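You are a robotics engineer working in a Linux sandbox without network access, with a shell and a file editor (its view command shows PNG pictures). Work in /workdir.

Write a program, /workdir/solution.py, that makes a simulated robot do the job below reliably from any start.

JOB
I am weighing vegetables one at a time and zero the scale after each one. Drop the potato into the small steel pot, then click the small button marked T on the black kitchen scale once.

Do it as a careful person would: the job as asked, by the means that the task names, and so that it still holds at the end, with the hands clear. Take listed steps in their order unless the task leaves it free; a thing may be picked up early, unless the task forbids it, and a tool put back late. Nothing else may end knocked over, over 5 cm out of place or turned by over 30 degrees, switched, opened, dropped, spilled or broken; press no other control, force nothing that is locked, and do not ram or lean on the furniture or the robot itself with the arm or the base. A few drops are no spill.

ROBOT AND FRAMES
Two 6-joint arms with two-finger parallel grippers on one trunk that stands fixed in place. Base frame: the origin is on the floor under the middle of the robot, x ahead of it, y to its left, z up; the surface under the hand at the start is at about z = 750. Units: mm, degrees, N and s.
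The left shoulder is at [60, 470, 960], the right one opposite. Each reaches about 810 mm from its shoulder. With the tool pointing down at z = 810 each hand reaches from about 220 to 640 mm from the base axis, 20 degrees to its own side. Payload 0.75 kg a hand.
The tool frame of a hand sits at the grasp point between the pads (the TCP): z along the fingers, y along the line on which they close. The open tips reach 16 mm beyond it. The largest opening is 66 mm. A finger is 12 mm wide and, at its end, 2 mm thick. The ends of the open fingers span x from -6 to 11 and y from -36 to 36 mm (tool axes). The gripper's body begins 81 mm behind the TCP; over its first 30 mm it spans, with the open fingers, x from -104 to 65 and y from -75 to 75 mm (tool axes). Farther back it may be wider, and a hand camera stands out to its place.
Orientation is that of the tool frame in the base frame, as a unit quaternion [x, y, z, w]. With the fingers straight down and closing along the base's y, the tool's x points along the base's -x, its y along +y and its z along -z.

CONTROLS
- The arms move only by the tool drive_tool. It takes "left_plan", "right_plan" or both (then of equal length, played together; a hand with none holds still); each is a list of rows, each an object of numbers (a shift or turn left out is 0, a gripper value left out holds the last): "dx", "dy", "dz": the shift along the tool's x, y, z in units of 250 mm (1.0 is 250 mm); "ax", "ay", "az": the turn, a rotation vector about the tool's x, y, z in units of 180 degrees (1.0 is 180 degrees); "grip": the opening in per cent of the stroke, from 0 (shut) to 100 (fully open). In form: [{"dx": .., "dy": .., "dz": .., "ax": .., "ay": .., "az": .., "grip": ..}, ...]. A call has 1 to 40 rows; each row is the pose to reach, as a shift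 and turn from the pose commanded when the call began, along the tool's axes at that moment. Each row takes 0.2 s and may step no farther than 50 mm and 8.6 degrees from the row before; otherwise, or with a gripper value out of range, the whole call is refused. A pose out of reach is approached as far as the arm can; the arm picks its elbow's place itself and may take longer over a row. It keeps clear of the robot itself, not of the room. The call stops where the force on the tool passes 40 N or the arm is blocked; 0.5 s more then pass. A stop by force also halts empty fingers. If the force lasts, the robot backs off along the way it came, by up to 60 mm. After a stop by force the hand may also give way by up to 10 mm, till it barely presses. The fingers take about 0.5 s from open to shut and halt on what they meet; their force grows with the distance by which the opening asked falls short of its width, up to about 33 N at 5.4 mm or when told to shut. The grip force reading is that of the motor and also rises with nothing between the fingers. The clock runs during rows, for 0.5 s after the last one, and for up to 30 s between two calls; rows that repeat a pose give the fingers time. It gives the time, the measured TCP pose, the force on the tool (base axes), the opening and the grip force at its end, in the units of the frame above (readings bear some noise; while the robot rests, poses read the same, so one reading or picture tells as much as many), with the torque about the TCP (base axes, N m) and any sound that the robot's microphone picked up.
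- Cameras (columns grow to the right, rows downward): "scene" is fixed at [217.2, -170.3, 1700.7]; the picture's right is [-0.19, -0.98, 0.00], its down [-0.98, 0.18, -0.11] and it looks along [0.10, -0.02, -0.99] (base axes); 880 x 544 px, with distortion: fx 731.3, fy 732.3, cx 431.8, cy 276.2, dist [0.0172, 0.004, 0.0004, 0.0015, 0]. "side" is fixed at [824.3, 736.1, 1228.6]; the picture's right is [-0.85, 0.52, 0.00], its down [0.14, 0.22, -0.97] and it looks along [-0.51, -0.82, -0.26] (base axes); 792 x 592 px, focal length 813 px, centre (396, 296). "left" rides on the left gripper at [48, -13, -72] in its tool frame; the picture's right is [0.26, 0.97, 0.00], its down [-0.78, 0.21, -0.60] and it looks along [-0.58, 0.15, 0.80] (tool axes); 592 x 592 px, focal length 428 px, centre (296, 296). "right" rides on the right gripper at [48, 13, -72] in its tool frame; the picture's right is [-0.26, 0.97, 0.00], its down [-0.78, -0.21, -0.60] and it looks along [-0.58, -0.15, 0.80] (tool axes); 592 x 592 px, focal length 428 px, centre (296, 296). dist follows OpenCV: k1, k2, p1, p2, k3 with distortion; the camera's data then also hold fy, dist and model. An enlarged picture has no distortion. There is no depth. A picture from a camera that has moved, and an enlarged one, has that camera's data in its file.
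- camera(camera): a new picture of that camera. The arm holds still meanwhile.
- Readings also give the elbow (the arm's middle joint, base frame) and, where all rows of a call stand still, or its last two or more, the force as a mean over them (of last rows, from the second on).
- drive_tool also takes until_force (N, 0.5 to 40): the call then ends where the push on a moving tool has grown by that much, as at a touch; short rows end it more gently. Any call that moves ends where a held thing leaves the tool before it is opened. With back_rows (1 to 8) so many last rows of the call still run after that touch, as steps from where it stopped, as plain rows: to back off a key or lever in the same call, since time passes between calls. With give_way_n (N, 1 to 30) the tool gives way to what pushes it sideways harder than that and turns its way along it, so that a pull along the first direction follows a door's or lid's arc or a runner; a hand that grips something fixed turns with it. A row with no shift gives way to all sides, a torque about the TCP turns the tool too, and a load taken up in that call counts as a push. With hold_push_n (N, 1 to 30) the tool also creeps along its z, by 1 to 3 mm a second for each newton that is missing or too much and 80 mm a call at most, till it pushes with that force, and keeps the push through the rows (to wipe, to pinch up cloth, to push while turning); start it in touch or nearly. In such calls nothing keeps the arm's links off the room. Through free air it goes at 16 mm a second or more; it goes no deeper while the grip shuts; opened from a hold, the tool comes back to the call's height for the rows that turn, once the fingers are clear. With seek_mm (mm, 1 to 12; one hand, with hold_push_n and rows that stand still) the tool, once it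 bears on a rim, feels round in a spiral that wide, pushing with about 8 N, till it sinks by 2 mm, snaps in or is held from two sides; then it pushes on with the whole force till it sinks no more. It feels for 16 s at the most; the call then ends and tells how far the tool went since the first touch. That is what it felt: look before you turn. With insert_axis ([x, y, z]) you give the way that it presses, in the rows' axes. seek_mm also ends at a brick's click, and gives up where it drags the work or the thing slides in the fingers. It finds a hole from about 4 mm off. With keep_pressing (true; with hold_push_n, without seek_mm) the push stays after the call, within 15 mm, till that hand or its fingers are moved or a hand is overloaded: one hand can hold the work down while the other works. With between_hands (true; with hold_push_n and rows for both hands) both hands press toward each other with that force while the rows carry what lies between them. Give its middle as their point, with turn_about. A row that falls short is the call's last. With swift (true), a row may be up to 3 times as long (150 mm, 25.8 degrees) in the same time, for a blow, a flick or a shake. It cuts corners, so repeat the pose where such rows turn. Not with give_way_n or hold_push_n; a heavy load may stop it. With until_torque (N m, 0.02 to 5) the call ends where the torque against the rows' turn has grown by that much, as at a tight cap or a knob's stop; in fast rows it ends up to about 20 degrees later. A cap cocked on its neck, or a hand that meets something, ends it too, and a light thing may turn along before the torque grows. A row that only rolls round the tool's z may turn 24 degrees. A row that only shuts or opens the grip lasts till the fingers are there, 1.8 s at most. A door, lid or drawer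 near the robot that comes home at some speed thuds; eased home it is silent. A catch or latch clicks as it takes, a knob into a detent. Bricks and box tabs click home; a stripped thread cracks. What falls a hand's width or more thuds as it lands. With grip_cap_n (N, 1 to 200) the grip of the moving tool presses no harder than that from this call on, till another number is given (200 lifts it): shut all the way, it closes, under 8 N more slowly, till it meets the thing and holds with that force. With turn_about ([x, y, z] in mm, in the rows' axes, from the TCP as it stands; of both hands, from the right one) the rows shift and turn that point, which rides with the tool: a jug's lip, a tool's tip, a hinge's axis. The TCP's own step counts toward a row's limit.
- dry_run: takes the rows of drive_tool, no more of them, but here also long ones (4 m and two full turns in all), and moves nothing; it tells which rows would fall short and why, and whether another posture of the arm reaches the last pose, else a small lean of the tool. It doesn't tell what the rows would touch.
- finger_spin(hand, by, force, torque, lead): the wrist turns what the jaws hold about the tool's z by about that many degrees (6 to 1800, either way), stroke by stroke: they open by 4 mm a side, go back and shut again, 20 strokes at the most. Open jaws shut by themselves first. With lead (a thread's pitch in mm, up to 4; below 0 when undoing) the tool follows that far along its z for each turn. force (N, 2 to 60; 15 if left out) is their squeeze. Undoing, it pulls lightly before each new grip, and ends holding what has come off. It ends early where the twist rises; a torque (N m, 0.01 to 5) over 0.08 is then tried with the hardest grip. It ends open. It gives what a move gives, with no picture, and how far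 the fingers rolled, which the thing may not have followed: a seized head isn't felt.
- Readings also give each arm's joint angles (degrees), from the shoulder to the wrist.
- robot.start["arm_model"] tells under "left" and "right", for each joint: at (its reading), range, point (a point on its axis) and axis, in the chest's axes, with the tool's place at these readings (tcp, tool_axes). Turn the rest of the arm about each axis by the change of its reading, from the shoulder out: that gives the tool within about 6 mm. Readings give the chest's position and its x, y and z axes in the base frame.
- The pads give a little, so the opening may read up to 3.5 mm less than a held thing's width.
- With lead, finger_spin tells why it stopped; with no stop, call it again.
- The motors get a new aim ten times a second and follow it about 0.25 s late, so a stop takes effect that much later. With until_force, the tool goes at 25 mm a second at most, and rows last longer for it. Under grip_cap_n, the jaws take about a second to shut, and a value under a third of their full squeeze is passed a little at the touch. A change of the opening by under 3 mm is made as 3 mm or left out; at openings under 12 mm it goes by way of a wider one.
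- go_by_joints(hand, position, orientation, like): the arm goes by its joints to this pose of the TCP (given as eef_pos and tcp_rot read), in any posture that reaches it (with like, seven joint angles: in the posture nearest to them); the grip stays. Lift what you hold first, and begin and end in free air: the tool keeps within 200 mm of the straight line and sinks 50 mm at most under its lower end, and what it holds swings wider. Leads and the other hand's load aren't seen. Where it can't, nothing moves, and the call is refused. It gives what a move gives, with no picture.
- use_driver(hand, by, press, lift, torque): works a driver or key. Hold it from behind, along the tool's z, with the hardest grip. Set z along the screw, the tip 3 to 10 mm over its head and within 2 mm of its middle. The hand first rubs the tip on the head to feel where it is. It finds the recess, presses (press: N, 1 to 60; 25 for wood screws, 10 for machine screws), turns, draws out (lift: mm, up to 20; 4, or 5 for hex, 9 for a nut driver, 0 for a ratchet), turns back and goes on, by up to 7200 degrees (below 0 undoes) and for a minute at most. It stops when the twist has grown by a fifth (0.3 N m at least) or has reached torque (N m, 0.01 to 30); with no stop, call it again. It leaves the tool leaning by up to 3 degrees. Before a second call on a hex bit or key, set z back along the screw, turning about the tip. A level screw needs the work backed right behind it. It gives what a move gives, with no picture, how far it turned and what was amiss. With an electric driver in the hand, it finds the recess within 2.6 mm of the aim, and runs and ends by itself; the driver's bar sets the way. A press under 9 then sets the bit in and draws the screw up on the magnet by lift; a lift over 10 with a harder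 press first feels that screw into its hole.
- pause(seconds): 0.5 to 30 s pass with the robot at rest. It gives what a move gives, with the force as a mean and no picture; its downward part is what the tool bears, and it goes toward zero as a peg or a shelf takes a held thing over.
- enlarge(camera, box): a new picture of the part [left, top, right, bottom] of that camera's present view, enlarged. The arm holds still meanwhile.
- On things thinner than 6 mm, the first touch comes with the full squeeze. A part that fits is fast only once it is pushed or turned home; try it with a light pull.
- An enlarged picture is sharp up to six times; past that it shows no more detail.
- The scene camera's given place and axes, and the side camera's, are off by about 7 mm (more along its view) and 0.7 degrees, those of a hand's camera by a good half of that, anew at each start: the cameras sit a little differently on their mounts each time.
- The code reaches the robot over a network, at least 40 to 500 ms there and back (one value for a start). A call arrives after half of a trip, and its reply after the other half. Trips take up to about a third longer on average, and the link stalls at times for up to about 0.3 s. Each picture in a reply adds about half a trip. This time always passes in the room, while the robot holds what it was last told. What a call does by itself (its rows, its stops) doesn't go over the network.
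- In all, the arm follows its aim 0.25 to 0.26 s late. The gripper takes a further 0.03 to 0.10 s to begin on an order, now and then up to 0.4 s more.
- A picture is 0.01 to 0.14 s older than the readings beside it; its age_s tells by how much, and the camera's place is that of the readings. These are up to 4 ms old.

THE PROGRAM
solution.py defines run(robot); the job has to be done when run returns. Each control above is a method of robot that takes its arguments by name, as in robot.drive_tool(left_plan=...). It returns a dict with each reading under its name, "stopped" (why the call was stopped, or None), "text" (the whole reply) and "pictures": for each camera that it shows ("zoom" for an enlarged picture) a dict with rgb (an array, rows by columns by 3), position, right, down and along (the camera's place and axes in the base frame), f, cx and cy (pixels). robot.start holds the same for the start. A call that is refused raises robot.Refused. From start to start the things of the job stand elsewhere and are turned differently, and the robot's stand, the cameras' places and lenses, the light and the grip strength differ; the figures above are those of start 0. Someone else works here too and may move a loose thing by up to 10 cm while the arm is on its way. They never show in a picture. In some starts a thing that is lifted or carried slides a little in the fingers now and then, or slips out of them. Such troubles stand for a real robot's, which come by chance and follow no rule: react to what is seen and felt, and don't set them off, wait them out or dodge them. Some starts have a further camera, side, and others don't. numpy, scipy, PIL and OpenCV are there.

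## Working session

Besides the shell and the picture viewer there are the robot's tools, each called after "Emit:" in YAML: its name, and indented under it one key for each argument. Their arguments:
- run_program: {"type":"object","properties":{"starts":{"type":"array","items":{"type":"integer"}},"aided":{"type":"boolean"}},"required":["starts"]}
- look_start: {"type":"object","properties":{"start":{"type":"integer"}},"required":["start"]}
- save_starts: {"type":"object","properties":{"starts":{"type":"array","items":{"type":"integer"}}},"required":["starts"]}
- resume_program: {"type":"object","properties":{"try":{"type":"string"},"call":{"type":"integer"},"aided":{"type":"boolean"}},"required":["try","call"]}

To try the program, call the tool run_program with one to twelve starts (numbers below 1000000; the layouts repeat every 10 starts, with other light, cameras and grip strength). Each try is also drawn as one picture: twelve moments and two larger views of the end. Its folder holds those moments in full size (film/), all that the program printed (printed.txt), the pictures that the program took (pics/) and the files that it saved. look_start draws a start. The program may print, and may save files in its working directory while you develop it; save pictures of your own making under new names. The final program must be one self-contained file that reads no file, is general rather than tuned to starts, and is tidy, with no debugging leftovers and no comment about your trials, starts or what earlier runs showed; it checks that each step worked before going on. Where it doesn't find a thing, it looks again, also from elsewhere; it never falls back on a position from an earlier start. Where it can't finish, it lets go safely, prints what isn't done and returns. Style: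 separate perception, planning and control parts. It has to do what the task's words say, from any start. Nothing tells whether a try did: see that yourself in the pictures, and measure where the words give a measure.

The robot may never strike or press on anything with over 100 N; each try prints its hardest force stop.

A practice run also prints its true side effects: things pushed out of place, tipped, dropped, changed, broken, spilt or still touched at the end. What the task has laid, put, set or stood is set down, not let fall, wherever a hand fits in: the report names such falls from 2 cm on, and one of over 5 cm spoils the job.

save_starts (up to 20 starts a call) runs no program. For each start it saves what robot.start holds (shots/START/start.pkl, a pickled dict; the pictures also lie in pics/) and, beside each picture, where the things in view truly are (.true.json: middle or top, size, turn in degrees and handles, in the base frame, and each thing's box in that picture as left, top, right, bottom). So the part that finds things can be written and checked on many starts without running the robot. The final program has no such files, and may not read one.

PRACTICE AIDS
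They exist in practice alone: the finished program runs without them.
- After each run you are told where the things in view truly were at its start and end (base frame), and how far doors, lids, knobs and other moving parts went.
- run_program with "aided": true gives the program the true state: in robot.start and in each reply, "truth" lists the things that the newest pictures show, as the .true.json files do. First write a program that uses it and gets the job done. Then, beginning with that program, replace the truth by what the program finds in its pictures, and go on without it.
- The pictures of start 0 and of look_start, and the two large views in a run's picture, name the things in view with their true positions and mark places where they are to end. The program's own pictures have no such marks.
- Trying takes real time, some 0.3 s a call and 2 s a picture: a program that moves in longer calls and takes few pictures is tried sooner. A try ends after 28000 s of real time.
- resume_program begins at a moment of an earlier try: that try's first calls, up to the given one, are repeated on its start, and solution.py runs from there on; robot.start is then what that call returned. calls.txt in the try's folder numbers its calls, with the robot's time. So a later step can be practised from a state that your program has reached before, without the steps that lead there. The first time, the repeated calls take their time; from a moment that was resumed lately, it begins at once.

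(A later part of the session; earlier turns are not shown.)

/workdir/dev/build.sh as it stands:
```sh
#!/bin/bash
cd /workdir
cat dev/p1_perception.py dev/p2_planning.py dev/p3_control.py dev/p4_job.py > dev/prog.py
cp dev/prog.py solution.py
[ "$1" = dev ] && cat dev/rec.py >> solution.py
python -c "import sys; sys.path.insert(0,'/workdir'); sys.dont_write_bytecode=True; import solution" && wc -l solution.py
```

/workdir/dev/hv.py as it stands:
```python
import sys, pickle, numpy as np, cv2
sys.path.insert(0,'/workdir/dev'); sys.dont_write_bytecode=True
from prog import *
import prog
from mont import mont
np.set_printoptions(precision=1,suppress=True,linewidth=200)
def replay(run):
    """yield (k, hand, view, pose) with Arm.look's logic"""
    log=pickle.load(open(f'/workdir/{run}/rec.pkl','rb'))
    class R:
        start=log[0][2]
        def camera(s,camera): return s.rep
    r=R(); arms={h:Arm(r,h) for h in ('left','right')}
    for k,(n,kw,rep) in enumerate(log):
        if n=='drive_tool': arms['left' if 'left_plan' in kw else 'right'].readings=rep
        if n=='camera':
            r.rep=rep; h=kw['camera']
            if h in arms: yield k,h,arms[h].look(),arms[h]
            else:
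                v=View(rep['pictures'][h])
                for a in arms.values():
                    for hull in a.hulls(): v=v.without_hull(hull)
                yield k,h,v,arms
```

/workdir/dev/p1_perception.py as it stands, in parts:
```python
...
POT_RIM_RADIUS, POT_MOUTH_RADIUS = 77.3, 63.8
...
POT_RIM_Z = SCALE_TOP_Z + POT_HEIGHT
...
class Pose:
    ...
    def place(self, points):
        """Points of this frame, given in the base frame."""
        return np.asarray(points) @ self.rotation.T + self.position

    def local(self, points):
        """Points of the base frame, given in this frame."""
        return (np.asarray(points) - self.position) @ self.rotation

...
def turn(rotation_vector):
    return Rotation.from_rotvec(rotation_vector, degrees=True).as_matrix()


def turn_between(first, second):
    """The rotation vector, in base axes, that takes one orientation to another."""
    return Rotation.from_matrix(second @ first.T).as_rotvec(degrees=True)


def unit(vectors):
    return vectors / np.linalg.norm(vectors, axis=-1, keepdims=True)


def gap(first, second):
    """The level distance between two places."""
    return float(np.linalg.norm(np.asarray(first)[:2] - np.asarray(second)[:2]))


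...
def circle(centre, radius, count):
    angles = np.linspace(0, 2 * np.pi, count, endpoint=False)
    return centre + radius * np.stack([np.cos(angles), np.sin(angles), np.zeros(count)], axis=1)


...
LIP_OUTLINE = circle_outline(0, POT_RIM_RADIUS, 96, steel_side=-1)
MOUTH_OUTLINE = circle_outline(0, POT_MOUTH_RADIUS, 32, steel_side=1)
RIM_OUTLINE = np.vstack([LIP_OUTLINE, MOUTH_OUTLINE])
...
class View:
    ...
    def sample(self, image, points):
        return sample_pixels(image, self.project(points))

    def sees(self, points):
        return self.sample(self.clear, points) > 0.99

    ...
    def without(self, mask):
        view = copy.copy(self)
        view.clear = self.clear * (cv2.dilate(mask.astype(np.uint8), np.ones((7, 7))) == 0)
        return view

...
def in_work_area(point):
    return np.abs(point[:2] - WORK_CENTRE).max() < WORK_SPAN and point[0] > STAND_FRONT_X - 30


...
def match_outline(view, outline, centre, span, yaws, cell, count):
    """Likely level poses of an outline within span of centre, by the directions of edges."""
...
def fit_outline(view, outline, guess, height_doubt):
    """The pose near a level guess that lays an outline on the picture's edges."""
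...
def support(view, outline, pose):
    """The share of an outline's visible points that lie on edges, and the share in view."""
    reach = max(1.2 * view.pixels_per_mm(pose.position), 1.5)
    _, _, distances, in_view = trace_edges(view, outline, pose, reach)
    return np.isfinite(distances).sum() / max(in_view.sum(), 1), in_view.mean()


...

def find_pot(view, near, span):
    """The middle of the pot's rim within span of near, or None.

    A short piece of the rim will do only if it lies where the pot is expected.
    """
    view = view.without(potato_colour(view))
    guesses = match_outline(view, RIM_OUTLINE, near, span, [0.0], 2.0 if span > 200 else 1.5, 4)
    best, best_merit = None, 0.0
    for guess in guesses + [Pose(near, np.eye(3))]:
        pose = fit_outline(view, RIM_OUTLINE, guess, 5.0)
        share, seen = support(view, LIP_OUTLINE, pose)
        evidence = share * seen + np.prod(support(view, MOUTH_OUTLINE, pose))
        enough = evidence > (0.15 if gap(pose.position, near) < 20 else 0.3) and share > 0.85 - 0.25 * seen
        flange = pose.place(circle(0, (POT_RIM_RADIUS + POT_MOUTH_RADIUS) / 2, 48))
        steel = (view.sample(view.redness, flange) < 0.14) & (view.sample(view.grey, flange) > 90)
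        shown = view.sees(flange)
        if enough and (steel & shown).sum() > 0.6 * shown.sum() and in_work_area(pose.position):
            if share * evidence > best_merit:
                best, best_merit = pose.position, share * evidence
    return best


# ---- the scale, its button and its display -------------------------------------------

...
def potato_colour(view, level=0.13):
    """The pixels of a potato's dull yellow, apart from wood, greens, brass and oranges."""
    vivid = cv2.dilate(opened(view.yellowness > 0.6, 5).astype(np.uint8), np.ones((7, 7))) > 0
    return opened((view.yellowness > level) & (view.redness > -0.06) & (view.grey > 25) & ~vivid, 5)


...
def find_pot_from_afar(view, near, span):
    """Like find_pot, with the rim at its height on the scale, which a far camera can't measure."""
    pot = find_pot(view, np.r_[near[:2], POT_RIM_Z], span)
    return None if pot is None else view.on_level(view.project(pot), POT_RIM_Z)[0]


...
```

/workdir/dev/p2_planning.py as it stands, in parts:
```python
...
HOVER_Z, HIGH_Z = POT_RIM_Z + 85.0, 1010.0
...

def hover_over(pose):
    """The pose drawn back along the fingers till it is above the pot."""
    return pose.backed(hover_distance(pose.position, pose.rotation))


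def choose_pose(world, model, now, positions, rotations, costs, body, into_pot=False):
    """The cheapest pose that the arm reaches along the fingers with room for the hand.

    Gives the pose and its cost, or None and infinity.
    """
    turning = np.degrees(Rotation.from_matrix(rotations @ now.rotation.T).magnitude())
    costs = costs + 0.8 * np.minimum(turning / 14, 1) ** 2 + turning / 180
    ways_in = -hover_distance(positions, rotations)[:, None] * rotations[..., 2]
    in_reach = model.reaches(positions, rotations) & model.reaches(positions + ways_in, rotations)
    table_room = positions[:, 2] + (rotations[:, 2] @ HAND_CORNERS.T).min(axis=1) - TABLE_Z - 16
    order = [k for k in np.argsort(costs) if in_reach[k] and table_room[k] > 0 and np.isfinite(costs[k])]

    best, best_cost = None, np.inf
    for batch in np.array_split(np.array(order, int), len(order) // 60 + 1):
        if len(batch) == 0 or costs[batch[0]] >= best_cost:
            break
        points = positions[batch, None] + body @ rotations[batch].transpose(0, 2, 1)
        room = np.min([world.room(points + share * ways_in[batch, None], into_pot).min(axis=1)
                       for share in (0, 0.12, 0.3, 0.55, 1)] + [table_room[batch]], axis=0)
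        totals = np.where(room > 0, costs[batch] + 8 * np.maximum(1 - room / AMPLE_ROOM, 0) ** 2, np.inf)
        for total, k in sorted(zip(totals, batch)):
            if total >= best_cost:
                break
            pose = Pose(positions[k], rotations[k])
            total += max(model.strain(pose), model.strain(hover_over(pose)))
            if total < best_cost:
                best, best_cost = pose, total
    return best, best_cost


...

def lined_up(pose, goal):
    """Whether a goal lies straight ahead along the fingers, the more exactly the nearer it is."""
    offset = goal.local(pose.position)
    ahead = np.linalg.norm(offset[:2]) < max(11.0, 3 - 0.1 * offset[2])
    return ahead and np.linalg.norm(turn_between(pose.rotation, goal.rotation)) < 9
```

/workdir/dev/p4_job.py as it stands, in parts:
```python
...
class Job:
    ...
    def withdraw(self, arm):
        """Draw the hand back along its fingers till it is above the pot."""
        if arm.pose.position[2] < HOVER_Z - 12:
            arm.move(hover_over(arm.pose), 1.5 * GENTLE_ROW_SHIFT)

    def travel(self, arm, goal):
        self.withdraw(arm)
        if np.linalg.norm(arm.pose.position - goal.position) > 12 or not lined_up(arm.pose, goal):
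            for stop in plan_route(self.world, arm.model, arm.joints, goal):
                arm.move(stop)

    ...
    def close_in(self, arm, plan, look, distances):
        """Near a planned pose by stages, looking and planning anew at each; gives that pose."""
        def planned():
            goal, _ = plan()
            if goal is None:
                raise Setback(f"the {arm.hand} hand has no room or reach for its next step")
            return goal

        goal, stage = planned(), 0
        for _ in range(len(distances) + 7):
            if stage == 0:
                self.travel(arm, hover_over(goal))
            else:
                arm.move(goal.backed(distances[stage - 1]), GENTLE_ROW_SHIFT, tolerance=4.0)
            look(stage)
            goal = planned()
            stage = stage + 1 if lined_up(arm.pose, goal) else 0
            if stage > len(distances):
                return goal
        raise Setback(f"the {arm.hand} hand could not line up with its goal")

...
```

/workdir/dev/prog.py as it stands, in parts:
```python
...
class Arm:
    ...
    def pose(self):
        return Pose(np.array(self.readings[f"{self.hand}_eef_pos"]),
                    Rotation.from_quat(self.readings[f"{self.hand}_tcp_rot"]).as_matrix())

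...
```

View /workdir/dev/v.png

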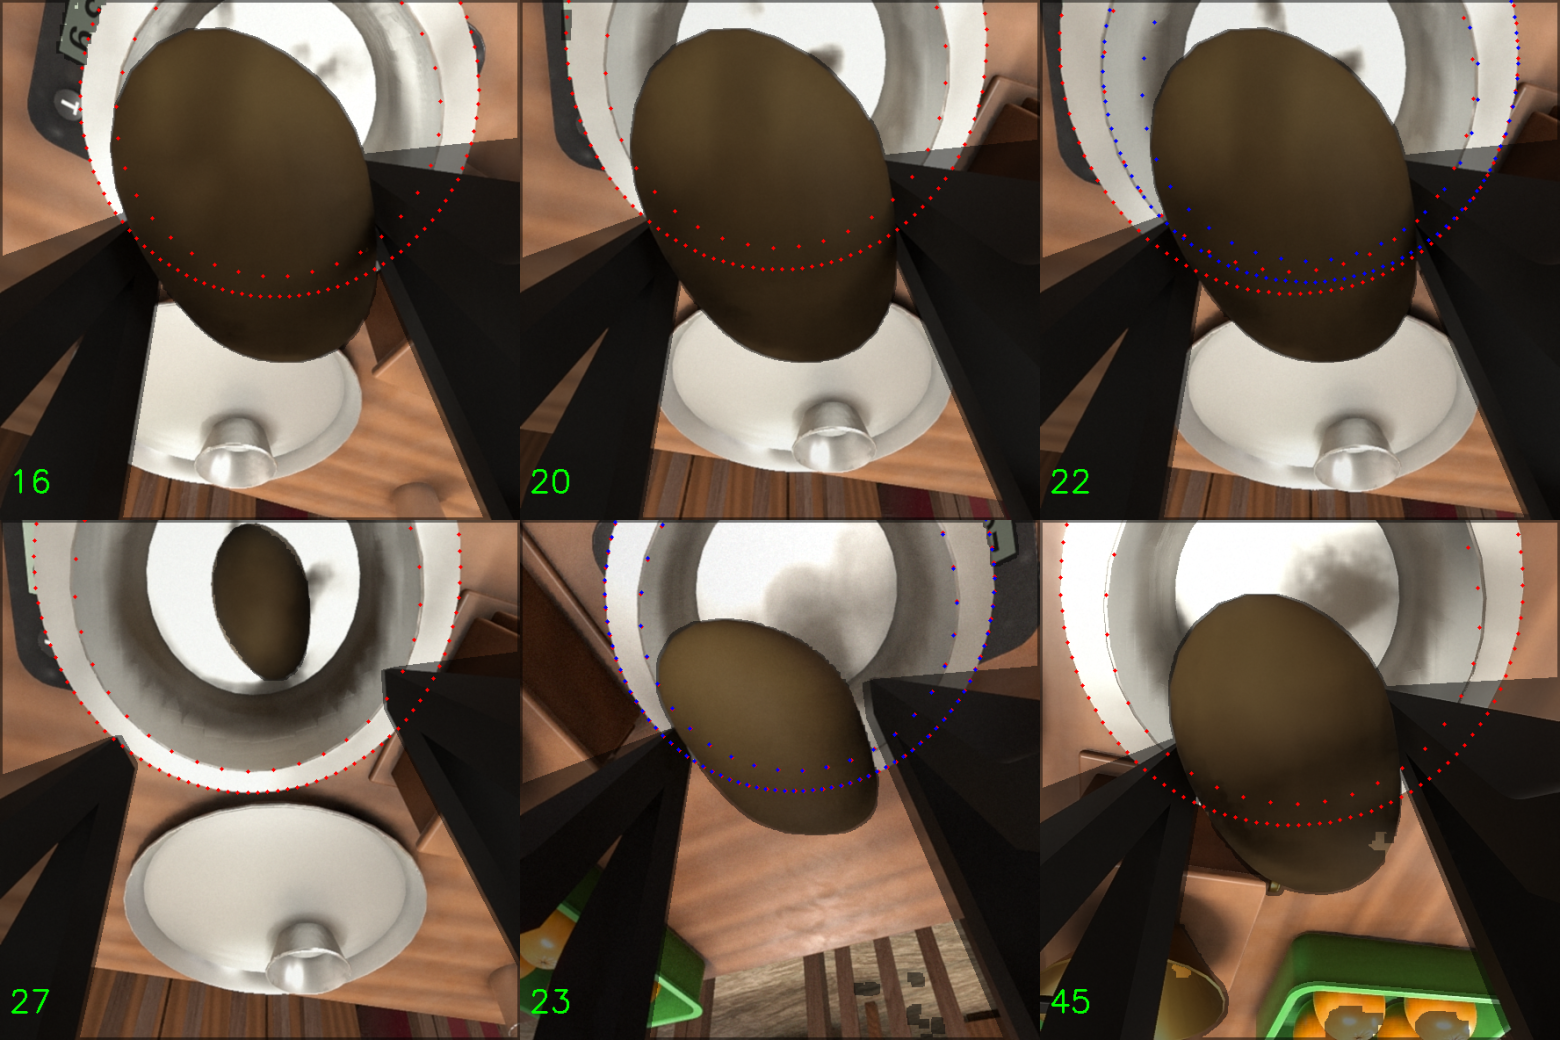

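```bash
cd /workdir; python - <<'EOF'
def sub(path, old, new):
    s=open(path).read(); assert s.count(old)==1,(path,old,s.count(old)); open(path,'w').write(s.replace(old,new))
P1='dev/p1_perception.py'
sub(P1,'''    view = view.without(potato_colour(view))
    guesses = match''','''    view, near = view.without(potato_colour(view)), np.r_[near[:2], POT_RIM_Z]
    guesses = match''')
sub(P1,'''            if share * evidence > best_merit:
                best, best_merit = pose.position, share * evidence
''','''            merit = share * evidence * np.exp(-((pose.position[2] - POT_RIM_Z) / 10) ** 2)
            if merit > best_merit:
                best, best_merit = pose.position, merit
''')
sub(P1,'pot = find_pot(view, np.r_[near[:2], POT_RIM_Z], span)','pot = find_pot(view, near, span)')
EOF
dev/build.sh dev; grep -v "plan_route\|camera_shift\|^    err\|scene\|find_mill\|shows_\|find_scale_case" runs/009_start5/log.txt | cut -c1-130 | sed 's/F=.*open/open/; s/heard=None stop=None//' | head -150
```

```text
1421 solution.py
  [1] t=3.5 left rows=14 pos=[327.8, 384.4, 1051.8] open=65.9 
  [2] t=6.2 right rows=9 pos=[329.5, -379.5, 1051.8] open=65.9 
    find_pot: [ 480.1 -154.   856.6] (0.1s)
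    find_potato: [563.8   5.  772. ] yaw 7.1 (0.1s)
    plan_grasp: [563.1   6.2 778.7] yaw 5 lean 40 roll -10 cost 7.2 (0.1s)
    plan_grasp: [549.9   4.6 781.7] yaw 46 lean 35 roll -15 cost 30.4 (0.2s)
    plan_grasp: [563.1   6.2 778.7] yaw 5 lean 40 roll -10 cost 7.2 (0.1s)
  [4] t=12.0 left rows=17 pos=[440.2, 39.8, 928.3] open=65.9 
  [5] camera {'camera': 'left'}
    find_potato: [5.814e+02 2.000e-01 7.717e+02] yaw -14.1 (0.1s)
Looking again: the potato is off its expected place.
  [6] t=17.0 left rows=17 pos=[327.7, 377.7, 1048.9] open=65.9 
    find_pot: [ 480.1 -154.   856.6] (0.1s)
    find_potato: [563.7   5.  772. ] yaw 7.2 (0.0s)
    plan_grasp: [5.827e+02 2.000e-01 7.764e+02] yaw -18 lean 40 roll -6 cost 11.1 (0.1s)
    plan_grasp: None (0.6s)
    plan_grasp: [5.827e+02 2.000e-01 7.764e+02] yaw -18 lean 40 roll -6 cost 11.1 (0.1s)
  [8] t=23.3 left rows=16 pos=[472.1, 68.8, 926.7] open=65.9 
  [9] camera {'camera': 'left'}
    find_potato: [566.    3.9 771.7] yaw 24.5 (0.1s)
    find_pot: [ 482.6 -148.5  843.6] (0.0s)
    plan_grasp: [565.4   5.1 778.5] yaw 5 lean 40 roll -10 cost 8.0 (0.1s)
  [10] t=26.1 left rows=6 pos=[440.2, 39.7, 932.6] open=65.9 
  [11] camera {'camera': 'left'}
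    find_potato: [5.815e+02 3.000e-01 7.717e+02] yaw -9.5 (0.1s)
    find_pot: [ 497.3 -159.2  846. ] (0.0s)
    plan_grasp: [579.5   1.9 779.3] yaw 8 lean 45 roll -12 cost 10.4 (0.1s)
  [12] t=30.7 left rows=15 pos=[527.3, 14.6, 833.3] open=65.9 
  [13] camera {'camera': 'left'}
    find_potato: [573.8  -7.4 771.1] yaw 143.6 (0.1s)
    find_pot: [582.6 -32.6 845.8] (0.0s)
    plan_grasp: None (0.4s)
Looking again: the left hand has no room or reach for its next step.
  [14] t=34.8 left rows=11 pos=[432.4, 39.8, 928.4] open=65.9 
  [15] t=39.7 left rows=20 pos=[327.8, 381.6, 1049.3] open=65.9 
    find_pot: [ 480.1 -154.   856.6] (0.1s)
    find_potato: [563.7   5.  772. ] yaw 7.7 (0.0s)
    plan_grasp: [562.9   6.3 779. ] yaw 6 lean 40 roll -10 cost 7.5 (0.1s)
    plan_grasp: None (0.8s)
    plan_grasp: [562.9   6.3 779. ] yaw 6 lean 40 roll -10 cost 7.5 (0.1s)
  [17] t=46.2 left rows=18 pos=[443.9, 40.3, 930.8] open=65.9 
  [18] camera {'camera': 'left'}
    find_potato: [5.814e+02 5.000e-01 7.717e+02] yaw -12.5 (0.1s)
    find_pot: [ 494.8 -157.2  847.7] (0.0s)
    plan_grasp: [579.1   2.3 779.6] yaw 9 lean 45 roll -12 cost 10.5 (0.1s)
  [19] t=50.8 left rows=15 pos=[528.7, 15.8, 832.3] open=65.9 
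  [20] camera {'camera': 'left'}
    find_potato: [573.8  -7.5 771.1] yaw -35.6 (0.1s)
    find_pot: None (0.0s)
    find_pot: [ 480.1 -154.1  856.9] (0.0s)
    plan_grasp: [571.5  -5.7 778.9] yaw 9 lean 45 roll -12 cost 11.0 (0.1s)
  [22] t=54.0 left rows=5 pos=[546.8, 2.2, 803.5] open=65.9 
  [23] camera {'camera': 'left'}
    find_potato: [575.5  -9.8 771.7] yaw -24.3 (0.0s)
    find_pot: None (0.1s)
    find_pot: [ 480.  -154.1  856.9] (0.1s)
    plan_grasp: [573.5  -7.  781. ] yaw -1 lean 40 roll -14 cost 11.6 (0.1s)
  [25] t=59.0 left rows=14 pos=[421.3, 36.1, 929.5] open=65.9 
  [26] t=60.9 left rows=5 pos=[462.0, 56.9, 934.7] open=65.9 
  [27] camera {'camera': 'left'}
    find_potato: [566.5   3.2 771.7] yaw -167.8 (0.1s)
    find_pot: [ 483.2 -150.3  843.4] (0.0s)
    plan_grasp: [565.6   4.6 778.8] yaw 6 lean 40 roll -10 cost 7.8 (0.1s)
  [28] t=63.2 left rows=4 pos=[442.2, 39.0, 936.2] open=65.9 
  [29] camera {'camera': 'left'}
    find_potato: [5.812e+02 7.000e-01 7.718e+02] yaw -11.2 (0.1s)
    find_pot: [ 498.1 -159.4  845.3] (0.0s)
    plan_grasp: [578.9   2.6 779.6] yaw 9 lean 45 roll -12 cost 10.4 (0.1s)
  [30] t=67.8 left rows=15 pos=[527.9, 15.0, 829.4] open=65.9 
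  [31] camera {'camera': 'left'}
    find_potato: [574.3  -8.  771. ] yaw -38.2 (0.1s)
    find_pot: None (0.0s)
    find_pot: [ 480.1 -154.   856.7] (0.1s)
    plan_grasp: [572.3  -5.1 780.3] yaw -1 lean 40 roll -14 cost 11.2 (0.1s)
  [33] t=72.1 left rows=11 pos=[429.7, 42.0, 929.4] open=65.9 
  [34] t=74.0 left rows=5 pos=[460.1, 58.3, 934.0] open=65.9 
  [35] camera {'camera': 'left'}
    find_potato: [566.5   2.9 771.7] yaw 13.4 (0.1s)
    find_pot: [ 485.6 -153.1  841.6] (0.0s)
    plan_grasp: [565.7   4.2 778.8] yaw 6 lean 40 roll -10 cost 7.7 (0.1s)
  [36] t=76.4 left rows=4 pos=[441.1, 38.5, 936.8] open=65.9 
  [37] camera {'camera': 'left'}
    find_potato: [5.811e+02 7.000e-01 7.718e+02] yaw -10.9 (0.1s)
    find_pot: [ 499.1 -160.1  844.3] (0.0s)
    plan_grasp: [578.8   2.5 779.6] yaw 9 lean 45 roll -12 cost 10.4 (0.1s)
  [38] t=81.0 left rows=15 pos=[526.8, 14.7, 831.1] open=65.9 
  [39] camera {'camera': 'left'}
    find_potato: [574.2  -7.8 771.1] yaw -35.2 (0.1s)
    find_pot: None (0.1s)
    find_pot: [ 480.1 -154.   856.7] (0.0s)
    plan_grasp: [571.9  -6.  778.9] yaw 9 lean 45 roll -12 cost 11.2 (0.1s)
  [41] t=84.2 left rows=5 pos=[549.3, 1.5, 802.1] open=65.9 
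  [42] camera {'camera': 'left'}
    find_potato: [575.3 -10.  771.8] yaw -23.7 (0.0s)
    find_pot: None (0.1s)
    find_pot: [ 480.1 -154.1  856.6] (0.0s)
    plan_grasp: [573.3  -7.1 781.1] yaw -1 lean 40 roll -14 cost 11.5 (0.1s)
Looking again: the left hand could not line up with its goal.
  [44] t=89.1 left rows=14 pos=[423.2, 34.3, 927.9] open=65.9 
  [45] t=94.0 left rows=20 pos=[328.4, 380.9, 1054.0] open=65.9 
    find_pot: [ 480.1 -154.   856.7] (0.1s)
    find_potato: [563.8   5.  772. ] yaw 7.4 (0.0s)
    plan_grasp: [563.1   6.3 778.9] yaw 6 lean 40 roll -10 cost 7.4 (0.1s)
    plan_grasp: None (0.9s)
    plan_grasp: [563.1   6.3 778.9] yaw 6 lean 40 roll -10 cost 7.4 (0.1s)
  [47] t=100.5 left rows=17 pos=[440.1, 42.3, 928.9] open=65.9 
  [48] camera {'camera': 'left'}
    find_potato: [5.811e+02 1.000e-01 7.717e+02] yaw -16.4 (0.1s)
    find_pot: [ 494.7 -157.5  847.5] (0.0s)
    plan_grasp: [579.    1.9 779.4] yaw 9 lean 45 roll -12 cost 10.5 (0.1s)
  [49] t=105.3 left rows=15 pos=[527.1, 14.8, 832.6] open=65.9 
  [50] camera {'camera': 'left'}
    find_potato: [574.6  -7.8 771.1] yaw 144.6 (0.1s)
    find_pot: None (0.0s)
    find_pot: [ 480.1 -154.   856.8] (0.0s)
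    plan_grasp: [572.6  -5.1 780.2] yaw -2 lean 40 roll -14 cost 11.1 (0.1s)
  [52] t=109.9 left rows=11 pos=[429.9, 42.0, 929.1] open=65.9 
  [53] t=111.8 left rows=5 pos=[462.7, 57.8, 933.2] open=65.9 
  [54] camera {'camera': 'left'}
    find_potato: [566.6   2.9 771.7] yaw 14.7 (0.1s)
    find_pot: [ 483.9 -151.4  842.8] (0.0s)
    plan_grasp: [565.9   4.1 778.7] yaw 6 lean 40 roll -10 cost 7.7 (0.1s)
  [55] t=114.2 left rows=4 pos=[442.1, 38.1, 937.0] open=65.9 
  [56] camera {'camera': 'left'}
    find_potato: [581.4   0.9 771.8] yaw -10.4 (0.1s)
    find_pot: [ 499.3 -159.7  845. ] (0.0s)
    plan_grasp: [579.2   2.7 779.4] yaw 9 lean 45 roll -12 cost 10.3 (0.1s)
  [57] t=118.7 left rows=15 pos=[525.0, 16.0, 831.5] open=65.9 
  [58] camera {'camera': 'left'}
    find_potato: [574.6  -7.8 771.1] yaw -39.1 (0.1s)
    find_pot: None (0.0s)
    find_pot: [ 480.1 -154.   856.7] (0.0s)
    plan_grasp: [572.7  -5.  780.2] yaw -2 lean 40 roll -14 cost 11.1 (0.1s)
  [60] t=123.0 left rows=11 pos=[428.5, 43.2, 929.4] open=65.9 
  [61] t=124.9 left rows=5 pos=[460.0, 57.5, 932.7] open=65.9 
  [62] camera {'camera': 'left'}
    find_potato: [567.1   2.7 771.7] yaw 14.6 (0.1s)
    find_pot: [ 485.3 -152.6  842.2] (0.0s)
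    plan_grasp: [566.3   3.9 778.7] yaw 6 lean 40 roll -10 cost 7.7 (0.1s)
  [63] t=127.3 left rows=4 pos=[441.8, 38.5, 936.0] open=65.9 
  [64] camera {'camera': 'left'}
    find_potato: [581.1   0.8 771.8] yaw -4.8 (0.0s)
    find_pot: [ 498.7 -159.8  845. ] (0.0s)
    plan_grasp: [578.9   2.5 779.4] yaw 9 lean 45 roll -12 cost 10.3 (0.1s)
  [65] t=131.9 left rows=15 pos=[526.5, 14.8, 831.6] open=65.9 
  [66] camera {'camera': 'left'}
    find_potato: [574.4  -7.6 771.1] yaw 143.7 (0.1s)
    find_pot: None (0.0s)
    find_pot: [ 480.1 -154.   856.7] (0.0s)
    plan_grasp: [572.4  -4.8 780.2] yaw -2 lean 40 roll -14 cost 11.0 (0.1s)
```

```bash
cd /workdir; python dev/ev_pot.py "009_start5:13,20,23:(490,-165,848)"
```

```text
009_start5 13 None
   [611.5 -87.  848. ] [609.9 -87.4 851.9] [ 0.5 -0.6  0.1] 0.67 0.16 0.20 0.16
   [595.  -85.5 848. ] [587.  -82.8 850.3] [-0.2 -0.6 -0.2] 0.43 0.24 1.00 0.09
   [542.5 -81.  848. ] [538.8 -81.9 848.4] [-0.4 -0.6 -0.1] 0.68 0.20 0.00 0.12
   [572.5 -82.5 848. ] [575.9 -79.5 846.2] [-0.9 -0.5  0.2] 0.41 0.28 0.29 0.22
   [ 490. -165.  848.] [ 490. -165.  848.] [0. 0. 0.] 0.00 0.00 0.00 0.00
009_start5 20 None
   [611.5 -85.5 848. ] [614.2 -80.  849.5] [-0.2 -1.4  0.2] 0.32 0.29 0.75 0.25
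   [529. -78. 848.] [543.5 -82.  847.2] [-0.5 -0.3 -0. ] 0.74 0.20 0.00 0.12
   [592. -84. 848.] [570.3 -82.2 851.3] [ 0.5 -0.5  0. ] 0.74 0.20 0.33 0.19
   [482.5 -70.5 848. ] [475.5 -72.2 847.3] [-0.1 -0.1 -0. ] 0.60 0.16 0.00 0.00
   [ 490. -165.  848.] [ 490. -165.  848.] [0. 0. 0.] 0.00 0.00 0.00 0.00
009_start5 23 None
   [569.5 -94.5 848. ] [557.3 -97.6 849.9] [-0.  -0.4 -0. ] 0.50 0.19 0.00 0.00
   [527.5 -93.  848. ] [529.8 -93.2 846.3] [-0.2  0.4  0.1] 0.50 0.17 0.00 0.00
   [494.5 -73.5 848. ] [508.5 -78.2 846.4] [0.1 0.5 0.1] 0.19 0.17 0.50 0.12
   [515.5 -93.  848. ] [519.6 -91.9 848. ] [-0. -0.  0.] 0.50 0.15 0.00 0.00
   [ 490. -165.  848.] [ 490. -165.  848.] [0. 0. 0.] 0.00 0.00 0.00 0.00
```

View /workdir/dev/v.png

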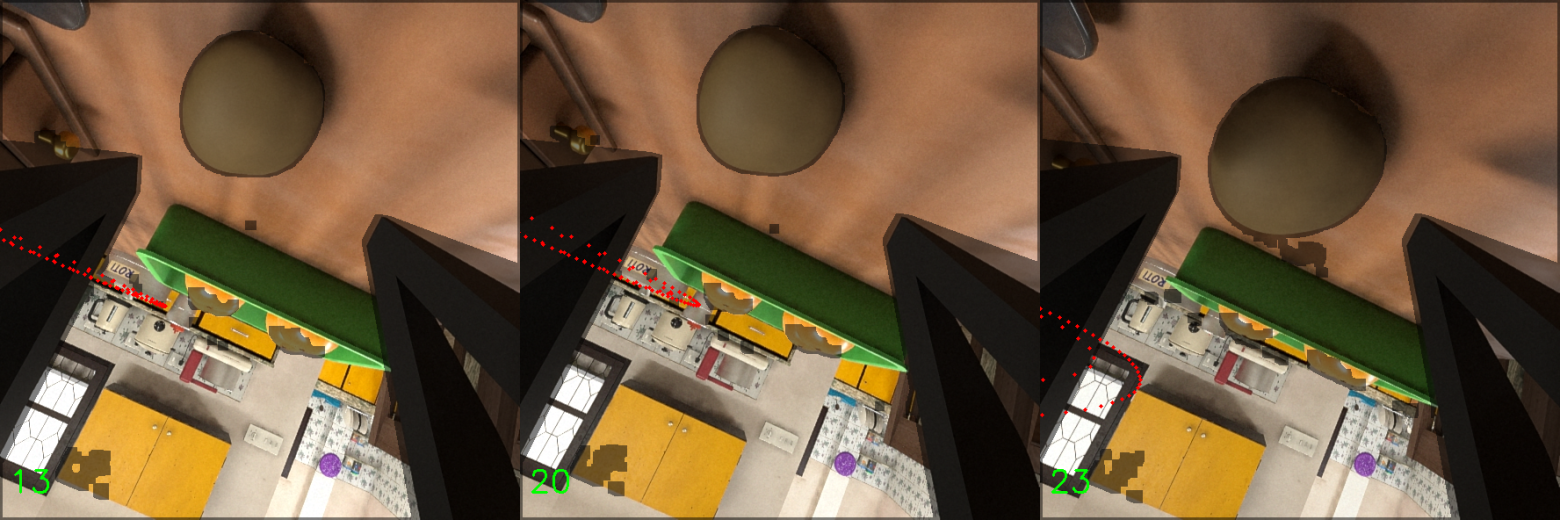

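```bash
cd /workdir; python - <<'EOF'
def sub(path, old, new):
    s=open(path).read(); assert s.count(old)==1,(path,old,s.count(old)); open(path,'w').write(s.replace(old,new))
P1,P2,P4='dev/p1_perception.py','dev/p2_planning.py','dev/p4_job.py'
s=open(P1).read()
a=s.index('def find_pot(view'); b=s.index('# ---- the scale, its button')
s=s[:a]+'''def shows_steel_flange(view, rim):
    """Whether a rim is seen steeply enough to tell, and looks like bright steel."""
    flange = rim.place(circle(0, (POT_RIM_RADIUS + POT_MOUTH_RADIUS) / 2, 48))
    steel = (view.sample(view.redness, flange) < 0.14) & (view.sample(view.grey, flange) > 90)
    shown = view.sees(flange)
    return unit(view.position - rim.position)[2] > 0.35 and (steel & shown).sum() > 0.6 * shown.sum()


def find_pot(view, near, span):
    """The middle of the pot's rim within span of near, or None.

    A short piece of the rim will do only if it lies where the pot is expected.
    """
    view, near = view.without(potato_colour(view)), np.r_[near[:2], POT_RIM_Z]
    guesses = match_outline(view, RIM_OUTLINE, near, span, [0.0], 2.0 if span > 200 else 1.5, 4)
    best, best_merit = None, 0.0
    for guess in guesses + [Pose(near, np.eye(3))]:
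        rim = fit_outline(view, RIM_OUTLINE, guess, 5.0)
        share, seen = support(view, LIP_OUTLINE, rim)
        evidence = share * seen + np.prod(support(view, MOUTH_OUTLINE, rim))
        enough = evidence > (0.15 if gap(rim.position, near) < 20 else 0.3) and share > 0.85 - 0.25 * seen
        merit = share * evidence * np.exp(-((rim.position[2] - POT_RIM_Z) / 10) ** 2)
        if enough and merit > best_merit and in_work_area(rim.position) and shows_steel_flange(view, rim):
            best, best_merit = rim.position, merit
    return best


'''+s[b:]
open(P1,'w').write(s)
sub(P2,'''    Gives the pose and its cost, or None and infinity.
    """
    turning = np.degrees(Rotation.from_matrix(rotations @ now.rotation.T).magnitude())
    costs = costs + 0.8 * np.minimum(turning / 14, 1) ** 2 + turning / 180
''','''    A hand that is already on its way down is loath to turn. Gives the pose and its cost,
    or None and infinity.
    """
    turning = np.degrees(Rotation.from_matrix(rotations @ now.rotation.T).magnitude())
    costs = costs + (6.0 if is_low(now) else 0.8) * np.minimum(turning / 14, 1) ** 2 + turning / 180
''')
sub(P2,'''def hover_over(pose):''','''def is_low(pose):
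    return pose.position[2] < HOVER_Z - 12


def hover_over(pose):''')
sub(P2,'''def lined_up(pose, goal):
    """Whether a goal lies straight ahead along the fingers, the more exactly the nearer it is."""
    offset = goal.local(pose.position)
    ahead = np.linalg.norm(offset[:2]) < max(11.0, 3 - 0.1 * offset[2])
    return ahead and np.linalg.norm(turn_between(pose.rotation, goal.rotation)) < 9''','''def misalignment(pose, goal):
    """How far a goal is from lying straight ahead along the fingers; up to 1 is lined up."""
    offset = goal.local(pose.position)
    aside = np.linalg.norm(offset[:2]) / max(11.0, 3 - 0.1 * offset[2])
    return max(aside, np.linalg.norm(turn_between(pose.rotation, goal.rotation)) / 9)''')
sub(P4,'if arm.pose.position[2] < HOVER_Z - 12:','if is_low(arm.pose):')
sub(P4,'or not lined_up(arm.pose, goal):','or misalignment(arm.pose, goal) > 1:')
sub(P4,'''            stage = stage + 1 if lined_up(arm.pose, goal) else 0
''','''            off = misalignment(arm.pose, goal)
            stage = stage + 1 if off < 1 else min(stage, 1) if off < 2 else 0
''')
EOF
dev/build.sh dev; grep -n lined_up dev/p*.py
```

```text
1431 solution.py
```

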